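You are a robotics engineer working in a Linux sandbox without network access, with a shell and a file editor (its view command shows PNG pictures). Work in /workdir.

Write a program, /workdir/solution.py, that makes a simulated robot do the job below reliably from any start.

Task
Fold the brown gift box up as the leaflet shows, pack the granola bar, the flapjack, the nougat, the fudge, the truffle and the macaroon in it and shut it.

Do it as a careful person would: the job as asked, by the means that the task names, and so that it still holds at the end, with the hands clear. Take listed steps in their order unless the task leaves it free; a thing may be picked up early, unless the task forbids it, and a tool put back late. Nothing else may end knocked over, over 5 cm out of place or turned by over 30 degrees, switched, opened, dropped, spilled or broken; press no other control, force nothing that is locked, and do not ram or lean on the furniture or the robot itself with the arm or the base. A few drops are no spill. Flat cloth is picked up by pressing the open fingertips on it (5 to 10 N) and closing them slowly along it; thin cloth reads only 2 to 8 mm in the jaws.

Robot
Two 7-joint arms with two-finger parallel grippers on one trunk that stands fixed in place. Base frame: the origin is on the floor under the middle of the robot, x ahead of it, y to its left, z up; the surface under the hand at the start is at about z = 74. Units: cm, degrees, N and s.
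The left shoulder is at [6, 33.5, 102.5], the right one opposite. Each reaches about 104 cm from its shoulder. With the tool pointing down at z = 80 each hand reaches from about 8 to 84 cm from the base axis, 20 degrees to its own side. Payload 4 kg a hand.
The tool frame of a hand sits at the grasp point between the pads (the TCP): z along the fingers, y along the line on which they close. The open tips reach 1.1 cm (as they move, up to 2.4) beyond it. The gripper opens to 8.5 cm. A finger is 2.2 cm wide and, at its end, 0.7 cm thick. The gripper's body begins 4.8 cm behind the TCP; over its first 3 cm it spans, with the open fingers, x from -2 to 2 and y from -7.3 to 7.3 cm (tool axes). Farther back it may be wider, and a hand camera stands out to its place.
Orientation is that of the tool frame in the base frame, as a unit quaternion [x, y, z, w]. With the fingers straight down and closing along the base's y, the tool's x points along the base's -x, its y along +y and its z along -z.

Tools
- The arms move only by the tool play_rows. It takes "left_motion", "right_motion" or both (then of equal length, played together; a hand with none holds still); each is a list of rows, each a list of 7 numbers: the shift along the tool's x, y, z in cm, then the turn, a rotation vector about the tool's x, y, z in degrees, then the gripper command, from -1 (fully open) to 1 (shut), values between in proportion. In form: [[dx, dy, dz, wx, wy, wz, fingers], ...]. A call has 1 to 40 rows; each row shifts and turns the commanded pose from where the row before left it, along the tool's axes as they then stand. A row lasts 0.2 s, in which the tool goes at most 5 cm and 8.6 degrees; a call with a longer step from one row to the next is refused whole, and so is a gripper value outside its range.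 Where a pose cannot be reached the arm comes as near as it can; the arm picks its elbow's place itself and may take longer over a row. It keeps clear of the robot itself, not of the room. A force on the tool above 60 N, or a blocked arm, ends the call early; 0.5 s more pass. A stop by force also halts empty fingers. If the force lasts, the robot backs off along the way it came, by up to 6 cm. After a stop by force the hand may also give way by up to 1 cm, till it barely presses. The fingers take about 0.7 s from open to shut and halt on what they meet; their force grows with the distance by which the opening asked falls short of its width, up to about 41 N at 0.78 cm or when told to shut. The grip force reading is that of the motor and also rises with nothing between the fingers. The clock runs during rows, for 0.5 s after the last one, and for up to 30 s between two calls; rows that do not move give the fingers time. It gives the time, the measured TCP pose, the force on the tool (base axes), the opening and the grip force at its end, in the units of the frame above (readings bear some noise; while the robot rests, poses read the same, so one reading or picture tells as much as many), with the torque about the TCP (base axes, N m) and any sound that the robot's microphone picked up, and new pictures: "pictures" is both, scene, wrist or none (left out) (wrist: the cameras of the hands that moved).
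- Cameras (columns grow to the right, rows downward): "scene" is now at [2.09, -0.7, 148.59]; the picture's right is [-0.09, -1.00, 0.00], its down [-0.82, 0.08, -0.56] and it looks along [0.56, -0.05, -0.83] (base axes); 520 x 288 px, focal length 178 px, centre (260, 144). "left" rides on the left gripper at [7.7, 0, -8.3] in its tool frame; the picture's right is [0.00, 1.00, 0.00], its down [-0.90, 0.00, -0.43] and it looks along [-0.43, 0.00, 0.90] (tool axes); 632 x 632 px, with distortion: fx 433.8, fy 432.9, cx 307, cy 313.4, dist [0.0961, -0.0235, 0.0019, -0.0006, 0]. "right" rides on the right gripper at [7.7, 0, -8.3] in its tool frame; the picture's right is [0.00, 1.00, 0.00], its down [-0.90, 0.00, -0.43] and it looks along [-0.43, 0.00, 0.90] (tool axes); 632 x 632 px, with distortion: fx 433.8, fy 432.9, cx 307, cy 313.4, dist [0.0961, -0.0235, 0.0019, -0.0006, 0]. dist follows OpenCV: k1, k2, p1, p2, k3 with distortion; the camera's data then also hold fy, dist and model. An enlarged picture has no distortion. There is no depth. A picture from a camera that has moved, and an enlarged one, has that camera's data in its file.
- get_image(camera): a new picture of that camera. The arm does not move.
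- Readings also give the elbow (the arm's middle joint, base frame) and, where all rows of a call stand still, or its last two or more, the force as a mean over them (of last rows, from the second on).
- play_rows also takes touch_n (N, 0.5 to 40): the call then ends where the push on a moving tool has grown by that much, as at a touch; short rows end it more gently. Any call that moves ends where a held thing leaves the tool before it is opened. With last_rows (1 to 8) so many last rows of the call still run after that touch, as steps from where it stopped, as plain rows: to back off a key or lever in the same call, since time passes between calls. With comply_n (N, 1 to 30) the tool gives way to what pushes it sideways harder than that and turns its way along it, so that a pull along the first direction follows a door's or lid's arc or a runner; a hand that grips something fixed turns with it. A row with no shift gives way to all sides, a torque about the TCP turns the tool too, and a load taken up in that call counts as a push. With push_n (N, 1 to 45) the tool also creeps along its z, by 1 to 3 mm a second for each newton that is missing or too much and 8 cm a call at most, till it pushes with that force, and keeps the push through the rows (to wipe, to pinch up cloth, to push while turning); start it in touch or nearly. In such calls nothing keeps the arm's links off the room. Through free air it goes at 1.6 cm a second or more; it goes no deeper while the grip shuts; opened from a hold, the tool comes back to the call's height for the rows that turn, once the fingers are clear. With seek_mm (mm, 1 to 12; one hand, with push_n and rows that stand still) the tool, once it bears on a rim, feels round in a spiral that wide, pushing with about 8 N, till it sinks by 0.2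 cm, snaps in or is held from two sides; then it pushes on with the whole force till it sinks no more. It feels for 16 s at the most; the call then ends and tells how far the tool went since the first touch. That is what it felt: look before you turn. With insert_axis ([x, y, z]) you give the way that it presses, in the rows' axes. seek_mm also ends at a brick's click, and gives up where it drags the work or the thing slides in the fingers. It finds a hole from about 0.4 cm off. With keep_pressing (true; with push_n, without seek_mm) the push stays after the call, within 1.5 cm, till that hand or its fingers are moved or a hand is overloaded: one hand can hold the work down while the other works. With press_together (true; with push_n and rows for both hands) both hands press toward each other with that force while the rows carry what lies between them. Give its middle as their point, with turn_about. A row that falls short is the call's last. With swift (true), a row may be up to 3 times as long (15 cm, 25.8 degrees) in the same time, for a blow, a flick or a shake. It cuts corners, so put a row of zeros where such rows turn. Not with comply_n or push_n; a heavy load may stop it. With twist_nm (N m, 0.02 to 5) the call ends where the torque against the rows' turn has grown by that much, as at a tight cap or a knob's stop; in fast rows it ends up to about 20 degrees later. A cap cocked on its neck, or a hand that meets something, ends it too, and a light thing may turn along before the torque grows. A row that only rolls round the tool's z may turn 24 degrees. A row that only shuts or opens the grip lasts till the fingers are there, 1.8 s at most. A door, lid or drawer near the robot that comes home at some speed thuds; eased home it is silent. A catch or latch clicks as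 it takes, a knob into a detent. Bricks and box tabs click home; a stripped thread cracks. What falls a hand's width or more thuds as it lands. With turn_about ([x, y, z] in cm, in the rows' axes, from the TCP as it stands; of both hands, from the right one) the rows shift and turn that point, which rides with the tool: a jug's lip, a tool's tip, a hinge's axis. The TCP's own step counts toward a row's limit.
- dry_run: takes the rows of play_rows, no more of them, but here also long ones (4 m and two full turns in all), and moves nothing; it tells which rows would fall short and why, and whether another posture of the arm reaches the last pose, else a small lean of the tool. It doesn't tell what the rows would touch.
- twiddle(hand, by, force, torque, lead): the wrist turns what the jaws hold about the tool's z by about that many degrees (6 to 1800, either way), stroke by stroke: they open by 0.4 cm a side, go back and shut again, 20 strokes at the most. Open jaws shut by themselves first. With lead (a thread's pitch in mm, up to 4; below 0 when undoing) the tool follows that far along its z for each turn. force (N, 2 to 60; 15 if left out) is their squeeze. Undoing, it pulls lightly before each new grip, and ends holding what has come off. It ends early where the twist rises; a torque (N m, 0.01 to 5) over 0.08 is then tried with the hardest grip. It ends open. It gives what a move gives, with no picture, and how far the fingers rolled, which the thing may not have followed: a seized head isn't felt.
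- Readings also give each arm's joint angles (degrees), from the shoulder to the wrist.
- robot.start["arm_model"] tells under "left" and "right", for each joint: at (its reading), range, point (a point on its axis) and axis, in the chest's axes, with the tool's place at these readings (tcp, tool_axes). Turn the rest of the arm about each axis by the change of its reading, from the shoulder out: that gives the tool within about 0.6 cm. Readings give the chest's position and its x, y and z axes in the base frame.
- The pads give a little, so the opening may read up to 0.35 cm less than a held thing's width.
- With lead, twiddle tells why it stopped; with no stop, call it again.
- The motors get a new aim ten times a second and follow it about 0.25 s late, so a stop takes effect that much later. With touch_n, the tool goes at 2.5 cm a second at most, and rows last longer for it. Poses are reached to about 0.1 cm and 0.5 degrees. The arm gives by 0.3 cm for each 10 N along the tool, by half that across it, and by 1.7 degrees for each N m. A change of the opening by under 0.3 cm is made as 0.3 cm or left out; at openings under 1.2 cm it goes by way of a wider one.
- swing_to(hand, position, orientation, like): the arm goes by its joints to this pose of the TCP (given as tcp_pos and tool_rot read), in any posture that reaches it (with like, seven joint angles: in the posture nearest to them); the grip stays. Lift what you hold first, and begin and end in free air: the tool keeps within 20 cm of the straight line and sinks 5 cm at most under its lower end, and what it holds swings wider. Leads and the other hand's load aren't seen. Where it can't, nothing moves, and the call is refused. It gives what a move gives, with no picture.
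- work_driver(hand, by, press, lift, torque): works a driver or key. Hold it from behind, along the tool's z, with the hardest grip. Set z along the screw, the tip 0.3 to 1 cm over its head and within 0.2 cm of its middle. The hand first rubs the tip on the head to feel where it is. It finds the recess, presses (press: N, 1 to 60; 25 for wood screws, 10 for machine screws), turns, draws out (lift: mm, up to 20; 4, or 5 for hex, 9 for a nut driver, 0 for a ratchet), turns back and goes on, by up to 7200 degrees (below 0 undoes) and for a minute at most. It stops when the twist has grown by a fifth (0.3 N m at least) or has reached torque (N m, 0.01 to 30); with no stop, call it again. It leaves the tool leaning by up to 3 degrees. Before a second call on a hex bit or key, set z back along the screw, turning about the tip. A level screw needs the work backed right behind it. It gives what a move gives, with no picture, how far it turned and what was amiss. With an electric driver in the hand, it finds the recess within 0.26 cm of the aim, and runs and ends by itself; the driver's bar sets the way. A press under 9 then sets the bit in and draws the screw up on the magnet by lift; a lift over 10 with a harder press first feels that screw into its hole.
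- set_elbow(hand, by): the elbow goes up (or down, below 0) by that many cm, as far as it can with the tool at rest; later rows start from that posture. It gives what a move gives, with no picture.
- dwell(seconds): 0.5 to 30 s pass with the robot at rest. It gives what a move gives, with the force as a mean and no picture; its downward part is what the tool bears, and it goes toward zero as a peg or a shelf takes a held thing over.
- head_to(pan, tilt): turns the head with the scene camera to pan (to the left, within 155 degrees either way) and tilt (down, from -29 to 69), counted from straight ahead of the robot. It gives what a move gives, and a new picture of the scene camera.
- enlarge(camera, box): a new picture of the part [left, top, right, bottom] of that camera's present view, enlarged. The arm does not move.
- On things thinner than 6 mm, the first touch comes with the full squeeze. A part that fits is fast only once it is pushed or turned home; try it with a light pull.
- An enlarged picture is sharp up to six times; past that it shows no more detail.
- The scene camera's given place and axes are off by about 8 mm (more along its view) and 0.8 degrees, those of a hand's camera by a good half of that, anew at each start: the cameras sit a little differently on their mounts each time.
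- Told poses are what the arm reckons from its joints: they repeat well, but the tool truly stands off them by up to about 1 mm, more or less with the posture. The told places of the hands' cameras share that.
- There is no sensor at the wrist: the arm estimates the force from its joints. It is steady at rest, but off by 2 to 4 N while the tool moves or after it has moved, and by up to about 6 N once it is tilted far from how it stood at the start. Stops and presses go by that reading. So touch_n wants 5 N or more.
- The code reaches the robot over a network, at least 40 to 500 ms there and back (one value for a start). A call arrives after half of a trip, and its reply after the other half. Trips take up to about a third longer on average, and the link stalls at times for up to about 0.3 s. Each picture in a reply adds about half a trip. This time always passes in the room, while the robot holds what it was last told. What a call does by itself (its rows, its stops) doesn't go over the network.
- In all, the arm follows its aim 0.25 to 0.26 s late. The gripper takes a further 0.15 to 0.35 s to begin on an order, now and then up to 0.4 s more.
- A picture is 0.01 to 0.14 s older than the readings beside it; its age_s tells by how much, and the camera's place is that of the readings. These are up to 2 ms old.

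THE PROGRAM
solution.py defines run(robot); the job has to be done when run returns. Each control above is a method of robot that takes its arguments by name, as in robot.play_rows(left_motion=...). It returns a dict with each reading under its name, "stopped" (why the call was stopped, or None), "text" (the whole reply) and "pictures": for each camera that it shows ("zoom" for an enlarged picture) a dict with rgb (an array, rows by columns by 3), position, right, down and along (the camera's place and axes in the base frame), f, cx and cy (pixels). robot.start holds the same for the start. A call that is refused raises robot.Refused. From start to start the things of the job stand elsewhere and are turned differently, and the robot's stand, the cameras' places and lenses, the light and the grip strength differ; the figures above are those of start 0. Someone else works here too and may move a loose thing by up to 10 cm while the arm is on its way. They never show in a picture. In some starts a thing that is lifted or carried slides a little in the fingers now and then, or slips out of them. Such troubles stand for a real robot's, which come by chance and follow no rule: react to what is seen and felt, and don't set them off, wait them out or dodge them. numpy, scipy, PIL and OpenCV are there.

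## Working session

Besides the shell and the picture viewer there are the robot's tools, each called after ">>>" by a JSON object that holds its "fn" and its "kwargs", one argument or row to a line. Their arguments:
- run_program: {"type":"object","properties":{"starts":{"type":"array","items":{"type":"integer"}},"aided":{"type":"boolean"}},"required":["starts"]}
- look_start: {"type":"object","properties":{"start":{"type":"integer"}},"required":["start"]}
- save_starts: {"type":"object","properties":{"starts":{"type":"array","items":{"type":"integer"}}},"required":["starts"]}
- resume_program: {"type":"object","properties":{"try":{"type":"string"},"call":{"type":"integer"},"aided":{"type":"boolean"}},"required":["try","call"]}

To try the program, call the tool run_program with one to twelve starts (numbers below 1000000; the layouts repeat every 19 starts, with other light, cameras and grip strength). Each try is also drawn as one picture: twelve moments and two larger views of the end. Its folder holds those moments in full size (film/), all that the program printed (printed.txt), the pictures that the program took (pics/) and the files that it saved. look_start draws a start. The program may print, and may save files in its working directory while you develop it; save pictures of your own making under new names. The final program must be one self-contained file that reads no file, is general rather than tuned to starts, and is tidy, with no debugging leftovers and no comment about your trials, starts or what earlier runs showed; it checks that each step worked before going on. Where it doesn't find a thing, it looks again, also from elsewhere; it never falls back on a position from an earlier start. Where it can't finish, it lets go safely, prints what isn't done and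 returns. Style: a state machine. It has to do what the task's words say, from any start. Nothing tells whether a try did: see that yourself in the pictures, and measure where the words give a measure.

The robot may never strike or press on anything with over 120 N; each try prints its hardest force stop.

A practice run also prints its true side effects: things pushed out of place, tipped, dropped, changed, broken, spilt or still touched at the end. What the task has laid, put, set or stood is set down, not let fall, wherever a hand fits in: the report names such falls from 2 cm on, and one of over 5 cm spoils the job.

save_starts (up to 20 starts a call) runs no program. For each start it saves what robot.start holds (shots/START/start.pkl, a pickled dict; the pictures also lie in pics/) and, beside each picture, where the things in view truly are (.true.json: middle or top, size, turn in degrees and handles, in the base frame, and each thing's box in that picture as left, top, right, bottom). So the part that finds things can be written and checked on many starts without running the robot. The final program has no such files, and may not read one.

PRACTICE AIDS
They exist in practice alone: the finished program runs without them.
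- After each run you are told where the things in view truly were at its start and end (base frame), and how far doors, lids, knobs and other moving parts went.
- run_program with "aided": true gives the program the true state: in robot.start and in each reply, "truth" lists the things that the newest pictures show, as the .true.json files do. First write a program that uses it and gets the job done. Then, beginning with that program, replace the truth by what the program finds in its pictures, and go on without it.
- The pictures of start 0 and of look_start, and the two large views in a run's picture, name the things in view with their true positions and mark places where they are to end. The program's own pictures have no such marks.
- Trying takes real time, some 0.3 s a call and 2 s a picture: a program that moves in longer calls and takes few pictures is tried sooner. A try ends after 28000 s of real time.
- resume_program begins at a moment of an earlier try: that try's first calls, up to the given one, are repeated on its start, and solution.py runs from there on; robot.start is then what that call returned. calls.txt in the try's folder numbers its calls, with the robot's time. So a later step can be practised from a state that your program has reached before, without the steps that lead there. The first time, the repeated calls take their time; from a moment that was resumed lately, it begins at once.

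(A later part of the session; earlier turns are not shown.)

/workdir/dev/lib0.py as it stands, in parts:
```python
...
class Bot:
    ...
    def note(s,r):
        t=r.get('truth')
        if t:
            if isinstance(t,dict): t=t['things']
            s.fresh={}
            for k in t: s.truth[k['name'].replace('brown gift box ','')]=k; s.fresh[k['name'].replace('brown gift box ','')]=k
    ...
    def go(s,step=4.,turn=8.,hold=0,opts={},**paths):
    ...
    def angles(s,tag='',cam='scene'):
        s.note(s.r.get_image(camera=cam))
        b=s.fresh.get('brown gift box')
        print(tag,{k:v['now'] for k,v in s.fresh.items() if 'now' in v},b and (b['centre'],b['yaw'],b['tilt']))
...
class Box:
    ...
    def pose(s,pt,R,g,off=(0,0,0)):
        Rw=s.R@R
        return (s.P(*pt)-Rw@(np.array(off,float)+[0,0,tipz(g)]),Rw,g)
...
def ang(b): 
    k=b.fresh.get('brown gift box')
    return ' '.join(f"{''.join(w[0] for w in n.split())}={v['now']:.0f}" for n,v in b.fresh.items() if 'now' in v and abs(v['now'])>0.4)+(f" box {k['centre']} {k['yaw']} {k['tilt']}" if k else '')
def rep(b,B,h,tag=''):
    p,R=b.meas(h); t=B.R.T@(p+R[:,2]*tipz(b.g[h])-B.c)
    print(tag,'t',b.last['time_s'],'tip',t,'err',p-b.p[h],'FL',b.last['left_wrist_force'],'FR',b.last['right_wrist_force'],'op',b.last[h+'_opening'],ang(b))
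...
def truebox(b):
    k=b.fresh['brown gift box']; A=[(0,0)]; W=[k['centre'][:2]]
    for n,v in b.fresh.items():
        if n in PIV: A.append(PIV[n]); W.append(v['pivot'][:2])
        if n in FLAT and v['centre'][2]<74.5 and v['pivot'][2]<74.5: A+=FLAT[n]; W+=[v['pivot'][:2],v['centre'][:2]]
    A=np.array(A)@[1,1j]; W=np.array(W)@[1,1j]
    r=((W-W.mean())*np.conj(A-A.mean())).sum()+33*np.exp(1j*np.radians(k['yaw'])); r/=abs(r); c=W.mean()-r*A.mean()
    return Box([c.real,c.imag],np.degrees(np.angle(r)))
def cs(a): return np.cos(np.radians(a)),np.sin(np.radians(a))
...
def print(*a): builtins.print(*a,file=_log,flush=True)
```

```bash
cd /workdir; dev/pr
```

```text
== /workdir/runs/010_start9
 {'right side': 0.0, 'back wall': -0.0, 'left side': 0.0, 'right back ear': 0.0, 'right front ear': -0.0, 'front wall': -0.0, 'left back ear': 0.0, 'wall top': -0.0} ([39
 t 7.8 tip [-0.46 -0.04  0.8 ] err [ 0.02 -0.02  0.98] FL [-5.0, 5.0, 19.1] FR [-0.9, -0.4, -1.7] op 0.0  box [39.9, -2.8, 74.1] 2.0 0
 t 10.5 tip [11.32  0.02  0.15] err [0.29 0.02 0.12] FL [-5.1, 4.9, 19.1] FR [4.4, 0.8, 0.0] op 4.16  box [39.9, -2.8, 74.1] 2.0 0
10 t 12.4 tip [11.13 -0.07  0.84] err [ 0.48 -0.07  0.06] FL [-5.5, 4.0, 18.8] FR [7.7, 1.3, -2.5] op 4.22 rs=8 box [39.8, -2.9, 74.1] 1.0 0
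20 t 14.1 tip [10.75 -0.18  1.36] err [ 0.58 -0.16  0.02] FL [-8.5, 3.8, 19.9] FR [9.4, 0.5, -3.0] op 4.29 rs=14 box [39.6, -2.9, 74.1] 1.0 0
30 t 15.8 tip [10.5  -0.18  2.  ] err [ 0.73 -0.16  0.15] FL [-8.6, 3.8, 19.7] FR [11.4, 0.4, -1.6] op 4.32 rs=22 box [39.6, -2.9, 74.1] 1.0 0
40 t 17.5 tip [10.17 -0.18  2.58] err [ 0.76 -0.16  0.22] FL [-8.5, 3.7, 19.8] FR [11.4, -1.0, 0.7] op 4.32 rs=30 box [39.6, -2.9, 74.1] 1.0 0
50 t 19.2 tip [ 9.74 -0.15  3.16] err [ 0.76 -0.14  0.37] FL [-8.6, 3.6, 19.7] FR [10.7, -1.5, 1.8] op 4.32 rs=39 box [39.5, -2.9, 74.1] 1.0 0
60 t 20.9 tip [ 9.33 -0.15  3.61] err [ 0.85 -0.13  0.47] FL [-8.6, 3.6, 19.7] FR [10.8, -1.8, 4.1] op 4.32 rs=46 box [39.5, -2.9, 74.1] 1.0 0
off t 23.2 tip [12.4   0.02  3.23] err [-0.1   0.02  0.05] FL [-8.5, 3.6, 19.5] FR [-1.4, -1.4, -0.5] op 4.03 rs=20 box [39.5, -2.9, 74.1] 1.0 0
off t 27.0 tip [17.03 -0.01  4.03] err [-0.07 -0.02  0.03] FL [-8.3, 3.2, 19.5] FR [-1.4, -0.7, -0.8] op 0.0 rs=20 box [39.6, -2.9, 74.1] 1.0 0
90 t 31.7 tip [ 9.98 -0.02  4.02] err [ 0.08 -0.02  0.08] FL [-8.1, 3.3, 19.4] FR [3.0, 0.7, -1.0] op 0.0 rs=89 box [39.6, -3.0, 74.1] 1.0 0
off t 34.6 tip [15.5   0.    1.99] err [-0.09  0.   -0.01] FL [-8.0, 3.2, 19.3] FR [-0.9, -0.5, -1.2] op 0.0 rs=45 box [39.6, -3.0, 74.1] 1.0 0
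90 t 38.9 tip [ 9.93 -0.09  3.9 ] err [ 0.04 -0.08 -0.04] FL [-7.8, 2.9, 19.3] FR [3.1, -0.7, -2.1] op 0.0 rs=90 box [39.6, -3.0, 74.1] 1.0 0
off t 41.8 tip [15.51 -0.    2.02] err [-0.08 -0.    0.02] FL [-7.7, 2.8, 19.2] FR [-0.6, -0.2, -0.1] op 0.0 rs=48 box [39.6, -3.0, 74.1] 1.0 0
90 t 53.0 tip [ 9.89 -0.05  3.85] err [-0.   -0.05 -0.09] FL [-7.3, 2.5, 19.0] FR [3.5, -0.7, -3.5] op 0.0 rs=91 box [39.6, -3.0, 74.1] 1.0 0
off t 56.1 tip [15.53 -0.04  2.03] err [-0.06 -0.04  0.03] FL [-7.4, 2.6, 19.0] FR [-0.3, -1.0, -1.6] op 0.0 rs=52 box [39.6, -3.0, 74.1] 1.0 0
110 t 60.4 tip [ 8.6  -0.    3.77] err [ 0.   -0.    0.01] FL [-7.3, 2.5, 18.9] FR [4.3, -0.4, -1.8] op 0.0 rs=110 box [39.6, -3.0, 74.1] 1.0 0
off t 63.5 tip [15.48 -0.06  1.99] err [-0.11 -0.06 -0.01] FL [-7.1, 2.3, 18.8] FR [-0.8, -1.4, -1.0] op 0.0 rs=59 box [39.6, -3.0, 74.1] 1.0 0
130 t 67.8 tip [ 7.48 -0.02  3.23] err [ 0.05 -0.02  0.09] FL [-7.1, 2.4, 19.0] FR [3.9, 0.0, 0.5] op 0.0 rs=128 box [39.6, -3.0, 74.1] 1.0 0
off t 71.0 tip [15.54 -0.04  1.99] err [-0.05 -0.04 -0.01] FL [-7.0, 2.3, 18.8] FR [-0.7, -1.6, 0.9] op 0.0 rs=67 box [39.6, -3.0, 74.1] 1.0 0
150 t 75.7 tip [ 6.87 -0.    2.69] err [0.32 0.01 0.53] FL [-6.8, 2.3, 18.8] FR [5.1, -4.4, 5.9] op 0.0 rs=140 rbe=-10 rfe=-10 box [39.6, -3.0, 74.1] 1.0 0
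off t 79.2 tip [15.54 -0.03  1.97] err [-0.05 -0.03 -0.03] FL [-6.8, 2.2, 18.7] FR [-0.5, -1.1, 0.4] op 0.0 rs=76 rbe=-1 rfe=-1 box [39.6, -3.0, 74.1] 1.0 0
rs=76 rbe=-1 rfe=-1 box [39.7, -3.0, 74.1] 1.0 0
165.73115181922913
```

```bash
cd /workdir
cat > dev/e6.py <<'EOF'
def run(robot):
    b=Bot(robot); b.angles(cam='left'); B=truebox(b)
    R=D;g=0;off=(1.1,0,0)
    def arc(a,T,n=8):
        w=[]
        for t in np.linspace(a,T,n):
            c,s=cs(t)
            if t<90: pt=(8.65+4.85*c+0.14*s,0,max(0.1,0.14+4.85*s-1.2))
            else: pt=(8.65+3.8*c+0.14*s,0,0.14+3.8*s-0.14*c)
            w.append(B.pose(pt,R,g,off))
        return w
    for T,wait,reps in ((140,0,6),(140,10,1),(140,30,1),(140,30,1),(170,0,1),(185,0,1),(185,10,1)):
        for i in range(reps):
            b.go(right=arc(60,T),step=2,hold=2)
            if wait: b.last=robot.dwell(seconds=wait)
            rep(b,B,'right',T)
            b.go(right=arc(T,60,5),step=2,hold=2); print('   off',wait,ang(b))
    b.note(robot.dwell(seconds=20)); print(ang(b))
EOF
cat dev/lib0.py dev/e6.py > solution.py
```

```text
(no output)
```

>>> {"fn": "resume_program", "kwargs": {
  "try": "010_start9",
  "call": 24,
  "aided": true
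}}

```text
start 9: the program ran to its end; ended at 241 s after 30 calls; force stops 0; side effects: gift box is still touched; picture: runs/011_start9/film.png
truly, at the start (base frame, cm): brown gift box middle [39.9, -2.8, 74.1], turned 2.0 degrees; granola bar middle [65.5, 21.9, 74.8], turned 134.0 degrees; brown gift box inside top [39.9, -2.6, 74.3], turned 2.0 degrees; flapjack middle [58.9, 7.9, 74.9], turned 7.0 degrees; nougat middle [57.1, -19.9, 75.0], turned 150.0 degrees; fudge middle [67.4, -6.0, 75.0], turned 7.0 degrees; truffle middle [64.5, -23.3, 75.1], turned 149.0 degrees; macaroon middle [60.0, -6.2, 75.1], turned 59.0 degrees; brown gift box back wall middle [39.6, 7.8, 74.1], turned to -0.0 degrees (shut 90.0, open 0.0); brown gift box lid middle [39.3, 17.8, 74.1], turned to 0.0 degrees (shut 90.0, open 0.0); brown gift box right lid wing middle [49.3, 18.4, 74.1], turned to 0.0 degrees (shut 90.0, open 0.0); brown gift box right back ear middle [50.6, 8.0, 74.1], turned to 0.0 degrees (shut 90.0, open 0.0); brown gift box inner wall middle [40.3, -18.8, 74.1], turned to 0.0 degrees (shut 90.0, open 0.0); brown gift box wall top middle [40.3, -16.1, 74.1], turned to -0.0 degrees (shut 90.0, open 0.0); brown gift box lid flap middle [39.0, 27.4, 74.1], turned to 0.0 degrees (shut 90.0, open 0.0); brown gift box left lid wing middle [29.2, 17.9, 74.1], turned to 0.0 degrees (shut 90.0, open 0.0)
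truly, at the end (base frame, cm): brown gift box middle [39.7, -3.0, 74.1], turned 1.0 degrees; granola bar middle [65.5, 21.9, 74.8], turned 134.0 degrees; brown gift box inside top [39.7, -2.9, 74.3], turned 1.0 degrees; flapjack middle [58.9, 7.9, 74.9], turned 7.0 degrees; nougat middle [57.1, -19.9, 75.0], turned 150.0 degrees; truffle middle [64.5, -23.3, 75.1], turned 149.0 degrees; macaroon middle [60.0, -6.2, 75.1], turned 59.0 degrees; brown gift box right side middle [48.1, -2.9, 76.6], turned to 96.5 degrees (shut 90.0, open 0.0); brown gift box back wall middle [39.6, 7.5, 74.1], turned to 0.0 degrees (shut 90.0, open 0.0); brown gift box right back ear middle [49.9, 6.8, 76.7], turned to -45.2 degrees (shut 90.0, open 0.0); brown gift box left side middle [28.7, -3.2, 74.2], turned to 0.0 degrees (shut 90.0, open 0.0); brown gift box right front ear middle [50.3, -12.8, 76.8], turned to -45.1 degrees (shut 90.0, open 0.0); brown gift box front wall middle [39.9, -13.6, 74.2], turned to 0.0 degrees (shut 90.0, open 0.0); brown gift box left back ear middle [28.5, 7.3, 74.2], turned to 0.0 degrees (shut 90.0, open 0.0); brown gift box wall top middle [39.9, -16.4, 74.2], turned to -0.0 degrees (shut 90.0, open 0.0); brown gift box left front ear middle [28.8, -14.0, 74.2], turned to 0.0 degrees (shut 90.0, open 0.0)
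truly, parts that move: brown gift box back wall turns from 90 (shut) to 0 (open) degrees: -0 at the start, -0 to -0 on the way, 0 at the end; brown gift box lid turns from 90 (shut) to 0 (open) degrees: 0 at the start, 0 to 0 on the way, 0 at the end; brown gift box right lid wing turns from 90 (shut) to 0 (open) degrees: 0 at the start, 0 to 0 on the way, 0 at the end; brown gift box right back ear turns from 90 (shut) to 0 (open) degrees: 0 at the start, -78.9 to 0 on the way, -45.2 at the end; brown gift box inner wall turns from 90 (shut) to 0 (open) degrees: 0 at the start, 0 to 0 on the way, 0 at the end; brown gift box wall top turns from 90 (shut) to 0 (open) degrees: -0 at the start, -0 to -0 on the way, -0 at the end; brown gift box lid flap turns from 90 (shut) to 0 (open) degrees: 0 at the start, 0 to 0 on the way, 0 at the end; brown gift box left lid wing turns from 90 (shut) to 0 (open) degrees: 0 at the start, 0 to 0 on the way, 0 at the end
```

```bash
cd /workdir; dev/pr
```

```text
== /workdir/runs/011_start9
 {'right side': 67.3, 'back wall': 0.0, 'left side': 0.0, 'right back ear': 0.0, 'front wall': 0.0, 'right front ear': -0.0, 'left back ear': 0.0, 'wall top': -0.0} ([39.
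140 t 74.7 tip [7.13 0.04 2.93] err [0.18 0.05 0.24] FL [-6.9, 2.2, 18.8] FR [3.2, -1.5, 1.4] op 0.0 rs=135 rbe=-1 rfe=-1 box [39.6, -3.0, 74.1] 1.0 0
   off 0 rs=73 rbe=-1 rfe=-1 box [39.6, -3.0, 74.1] 1.0 0
140 t 79.9 tip [7.11 0.02 2.9 ] err [0.16 0.03 0.21] FL [-6.8, 2.1, 18.8] FR [4.6, -1.3, 1.1] op 0.0 rs=135 rbe=-2 rfe=-2 box [39.6, -3.0, 74.1] 1.0 0
   off 0 rs=76 rbe=-1 rfe=-1 box [39.7, -3.0, 74.1] 1.0 0
140 t 85.1 tip [7.13 0.04 2.93] err [0.18 0.05 0.24] FL [-6.7, 2.2, 18.7] FR [4.8, -1.6, 1.8] op 0.0 rs=135 rbe=-2 rfe=-2 box [39.7, -3.0, 74.1] 1.0 0
   off 0 rs=78 rbe=-1 rfe=-1 box [39.7, -3.0, 74.1] 1.0 0
140 t 90.3 tip [7.15 0.02 2.87] err [0.2  0.03 0.18] FL [-6.5, 2.1, 18.8] FR [4.3, -1.4, 2.8] op 0.0 rs=135 rbe=-2 rfe=-2 box [39.7, -3.0, 74.1] 1.0 0
   off 0 rs=79 rbe=-1 rfe=-1 box [39.7, -3.0, 74.1] 1.0 0
140 t 95.5 tip [7.14 0.03 2.9 ] err [0.19 0.04 0.21] FL [-6.5, 2.0, 18.7] FR [3.9, -2.2, 1.4] op 0.0 rs=135 rbe=-2 rfe=-2 box [39.7, -3.0, 74.1] 1.0 0
   off 0 rs=80 rbe=-1 rfe=-1 box [39.7, -3.0, 74.1] 1.0 0
140 t 100.8 tip [7.09 0.01 2.88] err [0.15 0.02 0.19] FL [-6.3, 2.0, 18.7] FR [4.1, -1.4, 2.7] op 0.0 rs=136 rbe=-2 rfe=-2 box [39.7, -3.0, 74.1] 1.0 0
   off 0 rs=80 rbe=-1 rfe=-1 box [39.7, -3.0, 74.1] 1.0 0
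140 t 116.9 tip [7.08 0.03 2.87] err [0.13 0.03 0.18] FL [-6.3, 1.8, 18.6] FR [4.5, -1.1, 2.7] op 0.0 rs=136 rbe=-3 rfe=-3 box [39.7, -3.0, 74.1] 1.0 0
   off 10 rs=81 rbe=-1 rfe=-1 box [39.7, -3.0, 74.1] 1.0 0
140 t 153.0 tip [7.08 0.05 2.87] err [0.13 0.05 0.18] FL [-6.0, 1.6, 18.5] FR [3.1, -0.7, 2.3] op 0.0 rs=136 rbe=-3 rfe=-3 box [39.7, -3.0, 74.1] 1.0 0
   off 30 rs=81 rbe=-1 rfe=-1 box [39.7, -3.0, 74.1] 1.0 0
140 t 189.1 tip [7.13 0.03 2.9 ] err [0.18 0.04 0.21] FL [-5.9, 1.4, 18.5] FR [3.1, -1.2, 3.5] op 0.0 rs=136 rbe=-2 rfe=-2 box [39.7, -3.0, 74.1] 1.0 0
   off 30 rs=81 rbe=-1 rfe=-1 box [39.7, -3.0, 74.1] 1.0 0
170 t 194.3 tip [6.59 0.04 2.19] err [0.52 0.04 1.25] FL [-5.6, 1.5, 18.4] FR [5.3, -3.9, 20.6] op 0.0 rs=148 rbe=-29 rfe=-29 box [39.7, -3.0, 74.1] 1.0 0
   off 0 rs=85 rbe=-22 rfe=-22 box [39.7, -3.0, 74.1] 1.0 0
185 t 199.7 tip [6.3  0.09 1.39] err [0.32 0.1  1.44] FL [-5.4, 1.3, 18.1] FR [0.0, -5.0, 23.9] op 0.0 rs=161 rbe=-78 rfe=-78 box [39.7, -3.0, 74.1] 1.0 0
   off 0 rs=90 rbe=-39 rfe=-39 box [39.7, -3.0, 74.1] 1.0 0
185 t 216.6 tip [6.2  0.07 1.4 ] err [0.23 0.08 1.45] FL [-5.2, 1.5, 18.0] FR [0.0, -5.3, 26.5] op 0.0 rs=161 rbe=-79 rfe=-79 box [39.7, -3.0, 74.1] 1.0 0
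   off 10 rs=97 rbe=-45 rfe=-45 box [39.7, -3.0, 74.1] 1.0 0
rs=96 rbe=-45 rfe=-45 box [39.7, -3.0, 74.1] 1.0 0
```

```bash
cd /workdir
cat > dev/core.py <<'EOF'
from collections import namedtuple

import cv2
import numpy as np
from scipy.optimize import least_squares
from scipy.spatial.transform import Rotation

X, Y, Z = np.eye(3)
HANDS = ("left", "right")


def unit(v):
    v = np.asarray(v, float)
    return v / np.linalg.norm(v)


def cos_sin(degrees):
    return np.cos(np.radians(degrees)), np.sin(np.radians(degrees))


def wrap(degrees):
    return (degrees + 180.0) % 360.0 - 180.0


def azimuth(v):
    return np.degrees(np.arctan2(v[1], v[0]))


def heading(degrees):
    return np.array([*cos_sin(degrees), 0.0])


def turn(axis, degrees):
    return Rotation.from_rotvec(unit(axis) * degrees, degrees=True).as_matrix()


def turn_vector(matrix):
    return Rotation.from_matrix(matrix).as_rotvec(degrees=True)


def leaning(toward, degrees):
    """Direction of the fingers of a hand whose wrist leans that far toward a level direction."""
    c, s = cos_sin(degrees)
    return -c * Z - s * unit(toward)


Pose = namedtuple("Pose", "pos rot gap")
FULL_GAP = 8.5


def tip_length(gap):
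    """How far the finger tips reach beyond the TCP at an opening."""
    return float(np.interp(gap, [1, 2.5, 4, 5, 6, 7, 8, 8.5], [2.4, 2.35, 2.2, 2.05, 1.87, 1.62, 1.29, 1.1]))


def tip_of(pose):
    return pose.pos + pose.rot[:, 2] * tip_length(pose.gap)


def shifted(pose, by):
    return pose._replace(pos=pose.pos + by)


class Frame:
    """A level frame on the table; side = -1 mirrors its y axis."""

    def __init__(self, origin, yaw=0.0, side=1):
        self.origin, self.yaw, self.side = np.array(origin, float), yaw, side
        self.axes = turn(Z, yaw) @ np.diag([1.0, side, 1.0])

    def world(self, points):
        return self.origin + np.asarray(points, float) @ self.axes.T

    def local(self, points):
        return (np.asarray(points, float) - self.origin) @ self.axes

    def pose(self, tip, along, camera, gap):
        """The hand with the point between its tips at tip and its camera on the given side."""
        z = unit(self.axes @ along)
        y = unit(np.cross(z, self.axes @ camera))
        return Pose(self.world(tip) - z * tip_length(gap), np.column_stack([np.cross(y, z), y, z]), gap)


SHOULDER = {"left": np.array([6.0, 33.5, 102.5]), "right": np.array([6.0, -33.5, 102.5])}
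UPPER_ARM, FOREARM, HAND_LENGTH = 42.1, 31.4, 30.95


def lean_and_roll(hand, pose):
    """Splits an orientation into a lean and the camera's bearing, counted away from the shoulder."""
    z = pose.rot[:, 2]
    axis = np.cross(-Z, z)
    lean = axis / max(np.linalg.norm(axis), 1e-9) * np.arccos(np.clip(-z[2], -1, 1))
    camera = Rotation.from_rotvec(-lean).apply(pose.rot[:, 0])
    outward = azimuth(pose.pos - SHOULDER[hand])
    return lean, outward + wrap(azimuth(camera) - outward)


def glide(hand, start, end):
    """Poses from start to end that roll the way the wrist's range allows."""
    (lean0, roll0), (lean1, roll1) = lean_and_roll(hand, start), lean_and_roll(hand, end)
    poses = []
    for t in np.linspace(0, 1, 2 + int(abs(roll1 - roll0) // 60))[1:]:
        camera = heading(roll0 + t * (roll1 - roll0))
        upright = np.column_stack([camera, np.cross(-Z, camera), -Z])
        rot = Rotation.from_rotvec(lean0 + t * (lean1 - lean0)).as_matrix() @ upright
        poses.append(Pose(start.pos + t * (end.pos - start.pos), rot, end.gap))
    return poses


class Arms:
    """Plays paths of poses on the robot and keeps the commanded poses and the last readings."""

    def __init__(self, robot):
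        self.robot, self.reading = robot, robot.start
        self.aim = {hand: self.measured(hand) for hand in HANDS}
        self.heard = ""

    def measured(self, hand):
        rot = Rotation.from_quat(self.reading[hand + "_tool_rot"]).as_matrix()
        gap = float(np.clip(self.reading[hand + "_opening"], 0, FULL_GAP))
        return Pose(np.array(self.reading[hand + "_tcp_pos"], float), rot, gap)

    def force(self, hand):
        return np.array(self.reading[hand + "_wrist_force"], float)

    def lag(self, hand):
        """How far the hand is held back from its aim."""
        return self.measured(hand).pos - self.aim[hand].pos

    @staticmethod
    def _fill(start, path, step):
        poses = []
        for end in path:
            spin = turn_vector(start.rot.T @ end.rot)
            count = int(max(1, np.ceil(np.linalg.norm(end.pos - start.pos) / step), np.ceil(np.linalg.norm(spin) / 8.4)))
            for t in np.arange(1, count + 1) / count:
                rot = start.rot @ Rotation.from_rotvec(spin * t, degrees=True).as_matrix()
                poses.append(Pose(start.pos + t * (end.pos - start.pos), rot, end.gap))
            start = end
        return poses

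    def play(self, paths, step=4.5, rest=0, **options):
        """Moves the hands together along their paths. False if the robot stopped or fell short."""
        poses = {hand: self._fill(self.aim[hand], path, step) for hand, path in paths.items()}
        count = max(map(len, poses.values())) + rest
        for first in range(0, count, 40):
            motions = {}
            for hand, path in poses.items():
                rows = motions[hand + "_motion"] = []
                for i in range(first, min(first + 40, count)):
                    old, new = self.aim[hand], path[min(i, len(path) - 1)]
                    row = [*(old.rot.T @ (new.pos - old.pos)), *turn_vector(old.rot.T @ new.rot)]
                    rows.append([float(v) for v in row] + [float(np.clip(1 - 2 * new.gap / FULL_GAP, -1, 1))])
                    self.aim[hand] = new
            self.reading = self.robot.play_rows(**motions, **options)
            astray = [hand for hand in paths if self._astray(hand)]
            if self.reading["stopped"] or astray:
                trace("STOP", self.reading["stopped"], astray, [self.lag(h) for h in paths], self.reading["text"])
                for hand in paths:
                    self.aim[hand] = self.measured(hand)._replace(gap=self.aim[hand].gap)
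                return False
        return True

    def _astray(self, hand):
        twist = np.linalg.norm(turn_vector(self.aim[hand].rot.T @ self.measured(hand).rot))
        load = np.linalg.norm(self.force(hand))
        return np.linalg.norm(self.lag(hand)) > 0.5 + 0.09 * load or twist > 1.5 + 0.2 * load

    def move(self, hand, path, **options):
        return self.play({hand: path}, **options)

    def route(self, hand, goal, height):
        """A path up to a height of the tips, over to above the goal and down onto it."""
        now = self.aim[hand]
        up = shifted(now, Z * max(0.0, height - tip_of(now)[2]))
        over = shifted(goal, Z * max(0.0, height - tip_of(goal)[2]))
        return [up, *glide(hand, up, over), goal]

    def wait(self, seconds):
        self.reading = self.robot.dwell(seconds=seconds)

EOF
cat > dev/aid.py <<'EOF'
# ---- development aid
import json, time, pickle
np.set_printoptions(precision=2,suppress=True,linewidth=200)
_log=open('log.txt','w')
def trace(*a): print(*a,file=_log,flush=True)
PIV={'right side':(8.65,0),'left side':(-8.65,0),'front wall':(0,-8.15),'back wall':(0,8.15)}
FLAT={'lid':((0,12.95),(0,20.63)),'lid flap':((0,28.26),(0,30.23)),'inner wall':((0,-13.65),(0,-16.02)),'wall top':((0,-12.95),(0,-13.33)),'right lid wing':((8.2,20.63),(10.05,20.92)),'left lid wing':((-8.2,20.63),(-10.05,20.92)),
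 'right front ear':((11.12,-7.84),(11.06,-10.76)),'left front ear':((-11.12,-7.84),(-11.06,-10.76)),'right back ear':((11.12,7.8),(11.04,10.51)),'left back ear':((-11.12,7.8),(-11.04,10.51))}
KNOWN=('time_s','left_','right_','chest','head pan','left joints allow','right joints allow','stops so far','picture','truth')
class Spy:
    def __init__(s,robot):
        s._r=robot; s.start=robot.start; s.Refused=robot.Refused; s.fresh={}; s.n=0; s.t=0; s._note(robot.start)
    def _note(s,r):
        t=r.get('truth'); s.t=r.get('time_s',s.t)
        if t: s.fresh={k['name'].replace('brown gift box ',''):k for k in (t['things'] if isinstance(t,dict) else t)}
    def __getattr__(s,name):
        def f(**k):
            r=getattr(s._r,name)(**k); s.n+=1; s._note(r)
            if name in('play_rows','dwell','swing_to','set_elbow'):
                for l in r['text'].split('\n'):
                    if not l.startswith(KNOWN): trace('   TEXT',s.n,l)
            return r
        return f
    def ang(s):
        k=s.fresh.get('brown gift box')
        return f'#{s.n} t={s.t:.0f} '+' '.join(f"{''.join(w[0] for w in n.split())}={v['now']:.0f}" for n,v in sorted(s.fresh.items()) if 'now' in v and abs(v['now'])>0.9)+(f" box {k['centre']} {k['yaw']} {k['tilt']}" if k else '')
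    def frame(s):
        k=s.fresh.get('inside'); A=[];W=[]
        if k: A=[(0,0.16)]; W=[k['top'][:2]]
        k=k or s.fresh['brown gift box']
        for n,v in s.fresh.items():
            if n in PIV: A.append(PIV[n]); W.append(v['pivot'][:2])
            if n in FLAT and v['centre'][2]<74.5 and v['pivot'][2]<74.5: A+=FLAT[n]; W+=[v['pivot'][:2],v['centre'][:2]]
        A=np.array(A)@[1,1j]; W=np.array(W)@[1,1j]
        r=((W-W.mean())*np.conj(A-A.mean())).sum()+33*np.exp(1j*np.radians(k['yaw'])); r/=abs(r); c=W.mean()-r*A.mean(); yaw=np.degrees(np.angle(r))
        return Frame([c.real,c.imag,74.],yaw,1) if abs(yaw)<90 else Frame([c.real,c.imag,74.],wrap(yaw+180),-1)
EOF
cat > dev/t1.py <<'EOF'
class Job:
    def __init__(s,robot):
        s.robot=Spy(robot); s.arms=Arms(s.robot)
        if 'inside' not in s.robot.fresh: s.robot.get_image(camera='scene')
        s.box=s.robot.frame()
        s.F,s.K=('right','left')[::s.box.side]
    def see(s,cam):
        s.robot.get_image(camera=cam); trace('see',s.robot.ang())
    def zoom(s,c=(0,0,2),half=16):
        cam=s.robot.start['pictures'].get('scene') if s.robot.start.get('pictures') else None
        if cam is None:
            if not hasattr(s,'cam'): s.cam=s.robot.get_image(camera='scene')['pictures']['scene']
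            cam=s.cam
        d=s.box.world(c)-cam['position']; z=d@cam['along']; u=cam['cx']+cam['f']*(d@cam['right'])/z; v=cam['cy']+cam['f']*(d@cam['down'])/z; h=half*cam['f']/z
        s.robot.enlarge(camera='scene',box=[int(u-h*1.5),int(v-h*.83),int(u+h*1.5),int(v+h*.83)]); trace('zoom',s.robot.ang())
    def rep(s,h,tag=''):
        a=s.arms
        trace(tag,'tip',s.box.local(tip_of(a.measured(h))),'lag',a.lag(h)@s.box.axes,'F',a.force(h)@s.box.axes,'op',a.reading[h+'_opening'],a.reading[h+'_finger_force'],s.robot.ang())
    def goto(s,h,pose,height=8,**k): return s.arms.move(h,s.arms.route(h,pose,74+height),**k)
    def own(s,h): return Y if h==s.K else -Y
    def hold(s,h,x,y,lean=40,depth=0.85,height=8):
        p=s.box.pose((x,y,1.6),leaning(s.own(h),lean),X,0)
        s.goto(h,p,height)
        s.arms.move(h,[shifted(p,-Z*(1.3-0.65*cos_sin(lean)[1]+depth))],step=0.5); s.rep(h,'hold')
    def park(s,h,y=22,z=14):
        s.goto(h,s.box.pose(s.own(h)*y+Z*z,leaning(s.own(h),10),X,0),height=z)
    def lift_edge(s,h,hinge,out,length,camera,top=58,press=(0.5,1.3),gap=4.):
        """hinge: point on the crease, out: level direction to the free edge"""
        along=leaning(out,5); across=np.cross(along,np.cross(out,along)); across=unit(across)
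        at=lambda r,z: s.box.pose(hinge+out*r+Z*z-across*gap/2,along,camera,gap)
        s.goto(h,at(length+0.8,1.2))
        s.arms.move(h,[at(length+0.8,-0.15),at(length-press[0],-0.15)],step=0.4); s.rep(h,'edge')
        w=[]
        for t in np.linspace(0,top,max(15,int(np.radians(top)*length/0.5)))[1:]:
            r=length-np.interp(t,[0,25],press); c,n=cos_sin(t); w.append(at(r*c,r*n-0.1))
        s.arms.move(h,w); s.rep(h,'lifted')
        return at
    def push_arc(s,at,length,a0,a1,bite=1.1):
        w=[]
        for t in np.linspace(a0,a1,int(abs(a1-a0)/9)+2):
            c,n=cos_sin(t)
            if t<90: w.append(at(length*c+0.15*n,max(0.15,0.15+length*n-bite)))
            else: w.append(at((length-bite)*c+0.15*n,0.15+(length-bite)*n-0.15*c))
        return w
    def fold_flat(s,h,hinge,out,length,camera,T,shift,gap=4.,wait=7):
        at=s.lift_edge(h,hinge,out,length,camera)
        s.arms.move(h,[at(length*0.85,length*0.55),at(length+0.5,length*0.4)],step=0.8); s.rep(h,'off')
        s.box=s.robot.frame()
        at2=lambda r,z: shifted(at(r,z),s.box.axes@shift)
        s.arms.move(h,[at2(length+0.6,0.5)]+s.push_arc(at2,length,18,T),step=1.5); s.arms.wait(wait); s.rep(h,'over')
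        s.arms.move(h,s.push_arc(at2,length,T,70)[::2]+[at2(2.2,length+1)]); s.rep(h,'rest')
    def sides(s):
        s.hold(s.K,0,2)
        for sg in (1,-1):
            s.box=s.robot.frame()
            s.fold_flat(s.F,np.array([sg*8.65,2,0]),sg*X,4.85,-Y,144,-5*Y)
    def ear(s,h,sg,T):
        e=s.own(h); along=leaning(e,12); w=[]
        for t in np.linspace(-12,T,15):
            c,n=cos_sin(t); d=e*c-sg*X*n; back=sg*X*c+e*n
            w.append(s.box.pose(sg*X*8.8+e*7.83+d*3.7+back*(0.15+1.1*abs(back[0])+0.65*abs(back[1]))+Z*1.8,along,X,0))
        s.goto(h,w[0],7); s.arms.move(h,w); s.arms.wait(5); s.rep(h,'ear')
        s.arms.move(h,w[:6:-2]); s.rep(h,'rest')
    def ears(s):
        s.box=s.robot.frame()
        for sg in (-1,1): s.ear(s.F,sg,155)
        s.park(s.F,12); s.park(s.K,15); s.hold(s.F,0,-2); s.box=s.robot.frame()
        for sg in (-1,1): s.ear(s.K,sg,155)
        s.park(s.K,12); s.park(s.F,15)
EOF
cat > dev/e7.py <<'EOF'
def run(robot):
    s=Job(robot)
    s.park(s.F); s.zoom(half=12)
    s.sides(); s.zoom(half=12)
    s.ears(); s.zoom(half=12)
EOF
cat dev/core.py dev/aid.py dev/t1.py dev/e7.py > solution.py
```

```text
(no output)
```

>>> {"fn": "run_program", "kwargs": {
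  "starts": [9],
  "aided": true
}}

```text
start 9: the program ran to its end; ended at 142 s after 42 calls; force stops 0; side effects: none; picture: runs/012_start9/film.png
truly, at the start (base frame, cm): brown gift box middle [39.9, -2.8, 74.1], turned 2.0 degrees; granola bar middle [65.5, 21.9, 74.8], turned 134.0 degrees; brown gift box inside top [39.9, -2.6, 74.3], turned 2.0 degrees; flapjack middle [58.9, 7.9, 74.9], turned 7.0 degrees; nougat middle [57.1, -19.9, 75.0], turned 150.0 degrees; fudge middle [67.4, -6.0, 75.0], turned 7.0 degrees; truffle middle [64.5, -23.3, 75.1], turned 149.0 degrees; macaroon middle [60.0, -6.2, 75.1], turned 59.0 degrees; brown gift box back wall middle [39.6, 7.8, 74.1], turned to -0.0 degrees (shut 90.0, open 0.0); brown gift box lid middle [39.3, 17.8, 74.1], turned to 0.0 degrees (shut 90.0, open 0.0); brown gift box right lid wing middle [49.3, 18.4, 74.1], turned to 0.0 degrees (shut 90.0, open 0.0); brown gift box right back ear middle [50.6, 8.0, 74.1], turned to 0.0 degrees (shut 90.0, open 0.0); brown gift box inner wall middle [40.3, -18.8, 74.1], turned to 0.0 degrees (shut 90.0, open 0.0); brown gift box wall top middle [40.3, -16.1, 74.1], turned to -0.0 degrees (shut 90.0, open 0.0); brown gift box lid flap middle [39.0, 27.4, 74.1], turned to 0.0 degrees (shut 90.0, open 0.0); brown gift box left lid wing middle [29.2, 17.9, 74.1], turned to 0.0 degrees (shut 90.0, open 0.0)
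truly, at the end (base frame, cm): brown gift box middle [39.9, -2.9, 74.2], turned 2.0 degrees; granola bar middle [65.5, 21.9, 74.8], turned 134.0 degrees; brown gift box inside top [39.9, -2.7, 74.3], turned 2.0 degrees; flapjack middle [58.9, 7.9, 74.9], turned 7.0 degrees; nougat middle [57.1, -19.9, 75.0], turned 150.0 degrees; fudge middle [67.4, -6.0, 75.0], turned 7.0 degrees; truffle middle [64.5, -23.3, 75.1], turned 149.0 degrees; macaroon middle [60.0, -6.2, 75.1], turned 59.0 degrees; brown gift box inner wall middle [40.4, -18.9, 74.2], turned to -0.0 degrees (shut 90.0, open 0.0); brown gift box back wall middle [39.6, 7.7, 74.2], turned to 0.0 degrees (shut 90.0, open 0.0); brown gift box wall top middle [40.3, -16.2, 74.2], turned to -0.0 degrees (shut 90.0, open 0.0); brown gift box front wall middle [40.2, -13.5, 74.2], turned to 0.0 degrees (shut 90.0, open 0.0); brown gift box lid middle [39.3, 17.7, 74.2], turned to -0.0 degrees (shut 90.0, open 0.0); brown gift box right back ear middle [50.6, 7.9, 74.2], turned to 0.0 degrees (shut 90.0, open 0.0); brown gift box left back ear middle [28.5, 7.3, 74.2], turned to 0.0 degrees (shut 90.0, open 0.0); brown gift box left front ear middle [29.2, -14.0, 74.2], turned to 0.0 degrees (shut 90.0, open 0.0)
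truly, parts that move: brown gift box back wall turns from 90 (shut) to 0 (open) degrees: -0 at the start, -0 to -0 on the way, 0 at the end; brown gift box lid turns from 90 (shut) to 0 (open) degrees: 0 at the start, 0 to 0 on the way, -0 at the end; brown gift box right lid wing turns from 90 (shut) to 0 (open) degrees: 0 at the start, 0 to 0 on the way, 0 at the end; brown gift box right back ear turns from 90 (shut) to 0 (open) degrees: 0 at the start, 0 to 0 on the way, 0 at the end; brown gift box inner wall turns from 90 (shut) to 0 (open) degrees: 0 at the start, 0 to 0 on the way, -0 at the end; brown gift box wall top turns from 90 (shut) to 0 (open) degrees: -0 at the start, -0 to -0 on the way, -0 at the end; brown gift box lid flap turns from 90 (shut) to 0 (open) degrees: 0 at the start, 0 to 0 on the way, 0 at the end; brown gift box left lid wing turns from 90 (shut) to 0 (open) degrees: 0 at the start, 0 to 0 on the way, 0 at the end
```

```bash
cd /workdir; dev/pr 220
```

```text
== /workdir/runs/012_start9
zoom #2 t=6  box [39.9, -2.8, 74.1] 2.0 0
hold tip [-0.04  1.98  0.51] lag [-0.04 -0.01  0.63] F [-0.59  3.92 13.1 ] op 0.0 12.3 #4 t=15  box [39.9, -2.8, 74.1] 2.0 0
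edge tip [11.37  2.03  0.2 ] lag [0.34 0.02 0.16] F [4.7  0.07 1.5 ] op 4.12 3.0 #6 t=21  box [39.9, -2.8, 74.1] 2.0 0
lifted tip [8.48 2.06 3.14] lag [-0.05  0.05  0.05] F [-2.01 -0.34 -0.5 ] op 3.99 0.0 #7 t=25  box [39.5, -2.9, 74.1] 1.0 0
off tip [11.99  2.03  2.12] lag [-0.02  0.02  0.  ] F [-1.51 -0.26 -0.1 ] op 3.99 0.0 #8 t=27  box [39.5, -2.9, 74.1] 1.0 0
over tip [ 3.65 -2.97  2.66] lag [-0.07  0.02  0.01] F [-1.1  -0.18 -0.8 ] op 3.99 0.1 #10 t=40  box [39.6, -3.0, 74.1] 1.0 0
rest tip [ 8.84 -3.01  6.02] lag [-0.01 -0.02 -0.01] F [-1.01 -0.58 -1.1 ] op 3.99 0.0 #11 t=42  box [39.6, -3.0, 74.1] 1.0 0
edge tip [-11.32   2.05   0.21] lag [-0.29  0.05  0.17] F [-5.13 -1.6   4.8 ] op 4.12 2.6 #13 t=47  box [39.6, -3.0, 74.1] 1.0 0
lifted tip [-8.58  1.98  3.11] lag [-0.04 -0.02  0.02] F [-0.79  0.52 -0.9 ] op 3.99 0.1 #14 t=50  box [40.0, -3.0, 74.1] 2.0 0
off tip [-12.14   1.99   2.1 ] lag [-0.14 -0.   -0.02] F [-0.6   0.11 -0.7 ] op 3.99 0.0 #15 t=52  box [40.0, -3.0, 74.1] 2.0 0
over tip [-3.82 -2.93  2.61] lag [-0.11  0.06 -0.04] F [-1.06 -1.97 -0.1 ] op 3.99 0.1 #17 t=65  box [40.0, -3.0, 74.1] 2.0 0
rest tip [-8.91 -2.99  5.98] lag [-0.06 -0.01 -0.05] F [ 0.61  0.48 -0.5 ] op 3.99 0.1 #18 t=68  box [40.0, -3.0, 74.1] 2.0 0
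zoom #19 t=68  box [40.0, -3.0, 74.1] 2.0 0
ear tip [-6.02 -5.1   1.7 ] lag [-0.07 -0.03 -0.1 ] F [-0.24 -1.29 -1.7 ] op 0.0 18.4 #22 t=82  box [40.0, -3.0, 74.1] 2.0 0
rest tip [-5.31 -9.17  1.78] lag [-0.08 -0.02 -0.03] F [-1.04 -1.37 -1.1 ] op 0.0 19.4 #23 t=84  box [40.0, -3.0, 74.1] 2.0 0
ear tip [ 5.92 -5.12  1.71] lag [-0.03 -0.05 -0.09] F [-0.15 -1.5  -0.7 ] op 0.0 18.4 #26 t=96  box [40.0, -3.0, 74.1] 2.0 0
rest tip [ 5.18 -9.13  1.79] lag [-0.05  0.02 -0.01] F [-0.32 -0.49 -0.4 ] op 0.0 18.7 #27 t=98  box [40.0, -3.0, 74.1] 2.0 0
   TEXT 30 the right upper arm leant on something, up to 29 N
   TEXT 30 stopped in row 6 (right hand): the arm was blocked (upper arm on something outside); the commanded pose is now the measured one
STOP stopped in row 6 (right hand): the arm was blocked (upper arm on something outside); the commanded pose is now the measured one ['right'] [array([-0.19, -1.16,  7.16])] time_s: 105.8
left_tcp_pos: [39.5, 12.36, 90.38]
left_tool_rot: [0.996, 0.016, 0.002, 0.088]
left_wrist_force: [0.0, 1.1, -1.1]
left_moment: [-0.25, 0.05, 0.07]
left_opening: 0.0
left_finger_force: 12.1
left_joint angles: [38.3, 19.1, 17.8, 114.7, -21.5, 45.0, -8.3]
left_elbow: [17.31, 24.8, 142.2]
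right_tcp_pos: [39.89, -7.65, 84.6]
right_tool_rot: [0.954, 0.02, -0.005, -0.301]
right_wrist_force: [0.0, -0.7, -0.3]
right_moment: [0.31, 0.2, -0.13]
right_opening: 0.0
right_finger_force: 18.7
right_joint angles: [-17.9, 40.0, -42.9, 122.2, -25.1, 19.2, 10.2]
right_elbow: [31.21, -41.9, 135.0]
right joints allow a turn about the tool's z of: [230.0, -260.0]
the right upper arm leant on something, up to 29 N
chest position: [-0.02, -0.0, 102.48]
chest axes: [[1.0, 0.0, 0.0], [0.0, 1.0, 0.0], [0.0, 0.0, 1.0]]
head pan, tilt: [4.0, 58.8]
stops so far: 1
stopped in row 6 (right hand): the arm was blocked (upper arm on something outside); the commanded pose is now the measured one
   TEXT 31 the right upper arm leant on something, up to 62 N
   TEXT 31 hardest press of base, trunk or arm so far: 60 N
   TEXT 31 stopped in row 8 (right hand): the arm was blocked (upper arm on something outside); the commanded pose is now the measured one
STOP stopped in row 8 (right hand): the arm was blocked (upper arm on something outside); the commanded pose is now the measured one ['right'] [array([-0.26,  0.91,  6.49])] time_s: 109.0
left_tcp_pos: [39.5, 12.37, 90.38]
left_tool_rot: [0.996, 0.016, 0.002, 0.088]
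left_wrist_force: [-0.2, 0.1, -1.3]
left_moment: [-0.17, -0.04, 0.11]
left_opening: 0.0
left_finger_force: 11.8
left_joint angles: [38.3, 19.1, 17.8, 114.7, -21.5, 45.0, -8.3]
left_elbow: [17.31, 24.8, 142.2]
right_tcp_pos: [39.82, -5.58, 82.2]
right_tool_rot: [0.951, 0.031, 0.003, -0.308]
right_wrist_force: [1.2, -0.2, 0.0]
right_moment: [0.27, 0.25, -0.11]
right_opening: 0.0
right_finger_force: 18.4
right_joint angles: [-15.5, 45.1, -43.9, 122.9, -25.1, 12.2, 11.9]
right_elbow: [34.19, -41.59, 132.49]
right joints allow a turn about the tool's z of: [230.0, -260.0]
the right upper arm leant on something, up to 62 N
chest position: [-0.02, -0.0, 102.48]
chest axes: [[1.0, 0.0, 0.0], [0.0, 1.0, 0.0], [0.0, 0.0, 1.0]]
head pan, tilt: [4.0, 58.8]
hardest press of base, trunk or arm so far: 60 N
stops so far: 2
stopped in row 8 (right hand): the arm was blocked (upper arm on something outside); the commanded pose is now the measured one
hold tip [-0.22 -1.22  6.26] lag [0. 0. 0.] F [ 1.19 -0.24  0.  ] op 0.0 18.4 #31 t=109  box [39.9, -2.9, 74.2] 2.0 0
   TEXT 32 hardest press of base, trunk or arm so far: 60 N
   TEXT 33 hardest press of base, trunk or arm so far: 60 N
   TEXT 34 hardest press of base, trunk or arm so far: 60 N
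ear tip [-5.92  4.98  1.87] lag [ 0.03 -0.09  0.07] F [-1.59  0.45 -1.9 ] op 0.0 12.2 #34 t=121  box [39.9, -2.9, 74.2] 2.0 0
   TEXT 35 hardest press of base, trunk or arm so far: 60 N
rest tip [-5.19  9.02  1.86] lag [ 0.04 -0.14  0.06] F [ 0.72  0.68 -1.  ] op 0.0 11.9 #35 t=123  box [39.9, -2.9, 74.2] 2.0 0
   TEXT 36 hardest press of base, trunk or arm so far: 60 N
   TEXT 37 hardest press of base, trunk or arm so far: 60 N
   TEXT 38 hardest press of base, trunk or arm so far: 60 N
ear tip [5.96 4.91 1.89] lag [ 0.01 -0.16  0.09] F [ 0.18 -0.71 -1.3 ] op 0.0 11.9 #38 t=135  box [39.9, -2.9, 74.2] 2.0 0
   TEXT 39 hardest press of base, trunk or arm so far: 60 N
rest tip [5.21 9.07 1.88] lag [-0.02 -0.08  0.08] F [ 1.42  0.76 -1.7 ] op 0.0 12.1 #39 t=137  box [39.9, -2.9, 74.2] 2.0 0
   TEXT 40 hardest press of base, trunk or arm so far: 60 N
   TEXT 41 hardest press of base, trunk or arm so far: 60 N
zoom #42 t=141  box [39.9, -2.9, 74.2] 2.0 0
```

```bash
cd /workdir; sed -i 's/, \[self.lag(h) for h in paths\], self.reading\["text"\])/, [(self.lag(h), self.reading[h + "_joint angles"], self.reading[h + "_elbow"]) for h in paths])/' dev/core.py; sed -i "s/'stops so far',/'stops so far','hardest press',/" dev/aid.py; cat > dev/e8.py <<'EOF'
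def run(robot):
    s=Job(robot)
    s.arms.play({h:s.arms.route(h,Frame([0,0,0]).pose((45,y,95),-Z,X,0),95) for h,y in(('left',20),('right',-8))})
    trace(s.arms.reading['text'])
    for pan,tilt in((-50,15),(-90,25),(0,10),(60,15)):
        robot.head_to(pan=pan,tilt=tilt)
    r=robot.dry_run(right_motion=[[0,0,0,0,0,90,0],[0,0,0,0,0,90,0],[0,0,0,0,0,90,0]]); trace(r)
    r=robot.dry_run(right_motion=[[0,-25,0,0,0,0,0]]); trace(r)
    r=robot.dry_run(right_motion=[[0,5,0,0,0,0,0]]); trace(r)
EOF
cat dev/core.py dev/aid.py dev/t1.py dev/e8.py > solution.py
```

```text
(no output)
```

>>> {"fn": "run_program", "kwargs": {
  "starts": [9],
  "aided": true
}}

```text
start 9: the program ran to its end; ended at 17 s after 8 calls; force stops 0; side effects: none; picture: runs/013_start9/film.png
truly, at the start (base frame, cm): brown gift box middle [39.9, -2.8, 74.1], turned 2.0 degrees; granola bar middle [65.5, 21.9, 74.8], turned 134.0 degrees; brown gift box inside top [39.9, -2.6, 74.3], turned 2.0 degrees; flapjack middle [58.9, 7.9, 74.9], turned 7.0 degrees; nougat middle [57.1, -19.9, 75.0], turned 150.0 degrees; fudge middle [67.4, -6.0, 75.0], turned 7.0 degrees; truffle middle [64.5, -23.3, 75.1], turned 149.0 degrees; macaroon middle [60.0, -6.2, 75.1], turned 59.0 degrees; brown gift box back wall middle [39.6, 7.8, 74.1], turned to -0.0 degrees (shut 90.0, open 0.0); brown gift box lid middle [39.3, 17.8, 74.1], turned to 0.0 degrees (shut 90.0, open 0.0); brown gift box right lid wing middle [49.3, 18.4, 74.1], turned to 0.0 degrees (shut 90.0, open 0.0); brown gift box right back ear middle [50.6, 8.0, 74.1], turned to 0.0 degrees (shut 90.0, open 0.0); brown gift box inner wall middle [40.3, -18.8, 74.1], turned to 0.0 degrees (shut 90.0, open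 0.0); brown gift box wall top middle [40.3, -16.1, 74.1], turned to -0.0 degrees (shut 90.0, open 0.0); brown gift box lid flap middle [39.0, 27.4, 74.1], turned to 0.0 degrees (shut 90.0, open 0.0); brown gift box left lid wing middle [29.2, 17.9, 74.1], turned to 0.0 degrees (shut 90.0, open 0.0)
truly, at the end (base frame, cm): brown gift box middle [39.9, -2.8, 74.1], turned 2.0 degrees; granola bar middle [65.5, 21.9, 74.8], turned 134.0 degrees; brown gift box inside top [39.9, -2.6, 74.3], turned 2.0 degrees; flapjack middle [58.9, 7.9, 74.9], turned 7.0 degrees; nougat middle [57.1, -19.9, 75.0], turned 150.0 degrees; fudge middle [67.4, -6.0, 75.0], turned 7.0 degrees; macaroon middle [60.0, -6.2, 75.1], turned 59.0 degrees; brown gift box right lid wing middle [49.3, 18.4, 74.1], turned to 0.0 degrees (shut 90.0, open 0.0); brown gift box lid middle [39.3, 17.8, 74.1], turned to 0.0 degrees (shut 90.0, open 0.0); brown gift box front wall middle [40.2, -13.4, 74.1], turned to -0.0 degrees (shut 90.0, open 0.0); brown gift box right side middle [50.9, -2.5, 74.1], turned to 0.0 degrees (shut 90.0, open 0.0); brown gift box right front ear middle [51.2, -13.2, 74.1], turned to -0.0 degrees (shut 90.0, open 0.0); brown gift box wall top middle [40.3, -16.1, 74.1], turned to -0.0 degrees (shut 90.0, open 0.0); brown gift box lid flap middle [39.0, 27.4, 74.1], turned to 0.0 degrees (shut 90.0, open 0.0); brown gift box inner wall middle [40.3, -18.8, 74.1], turned to 0.0 degrees (shut 90.0, open 0.0); brown gift box right back ear middle [50.6, 8.0, 74.1], turned to 0.0 degrees (shut 90.0, open 0.0)
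truly, parts that move: brown gift box back wall turns from 90 (shut) to 0 (open) degrees: -0 at the start, -0 to -0 on the way, -0 at the end; brown gift box lid turns from 90 (shut) to 0 (open) degrees: 0 at the start, 0 to 0 on the way, 0 at the end; brown gift box right lid wing turns from 90 (shut) to 0 (open) degrees: 0 at the start, 0 to 0 on the way, 0 at the end; brown gift box right back ear turns from 90 (shut) to 0 (open) degrees: 0 at the start, 0 to 0 on the way, 0 at the end; brown gift box inner wall turns from 90 (shut) to 0 (open) degrees: 0 at the start, 0 to 0 on the way, 0 at the end; brown gift box wall top turns from 90 (shut) to 0 (open) degrees: -0 at the start, -0 to -0 on the way, -0 at the end; brown gift box lid flap turns from 90 (shut) to 0 (open) degrees: 0 at the start, 0 to 0 on the way, 0 at the end; brown gift box left lid wing turns from 90 (shut) to 0 (open) degrees: 0 at the start, 0 to 0 on the way, 0 at the end
```

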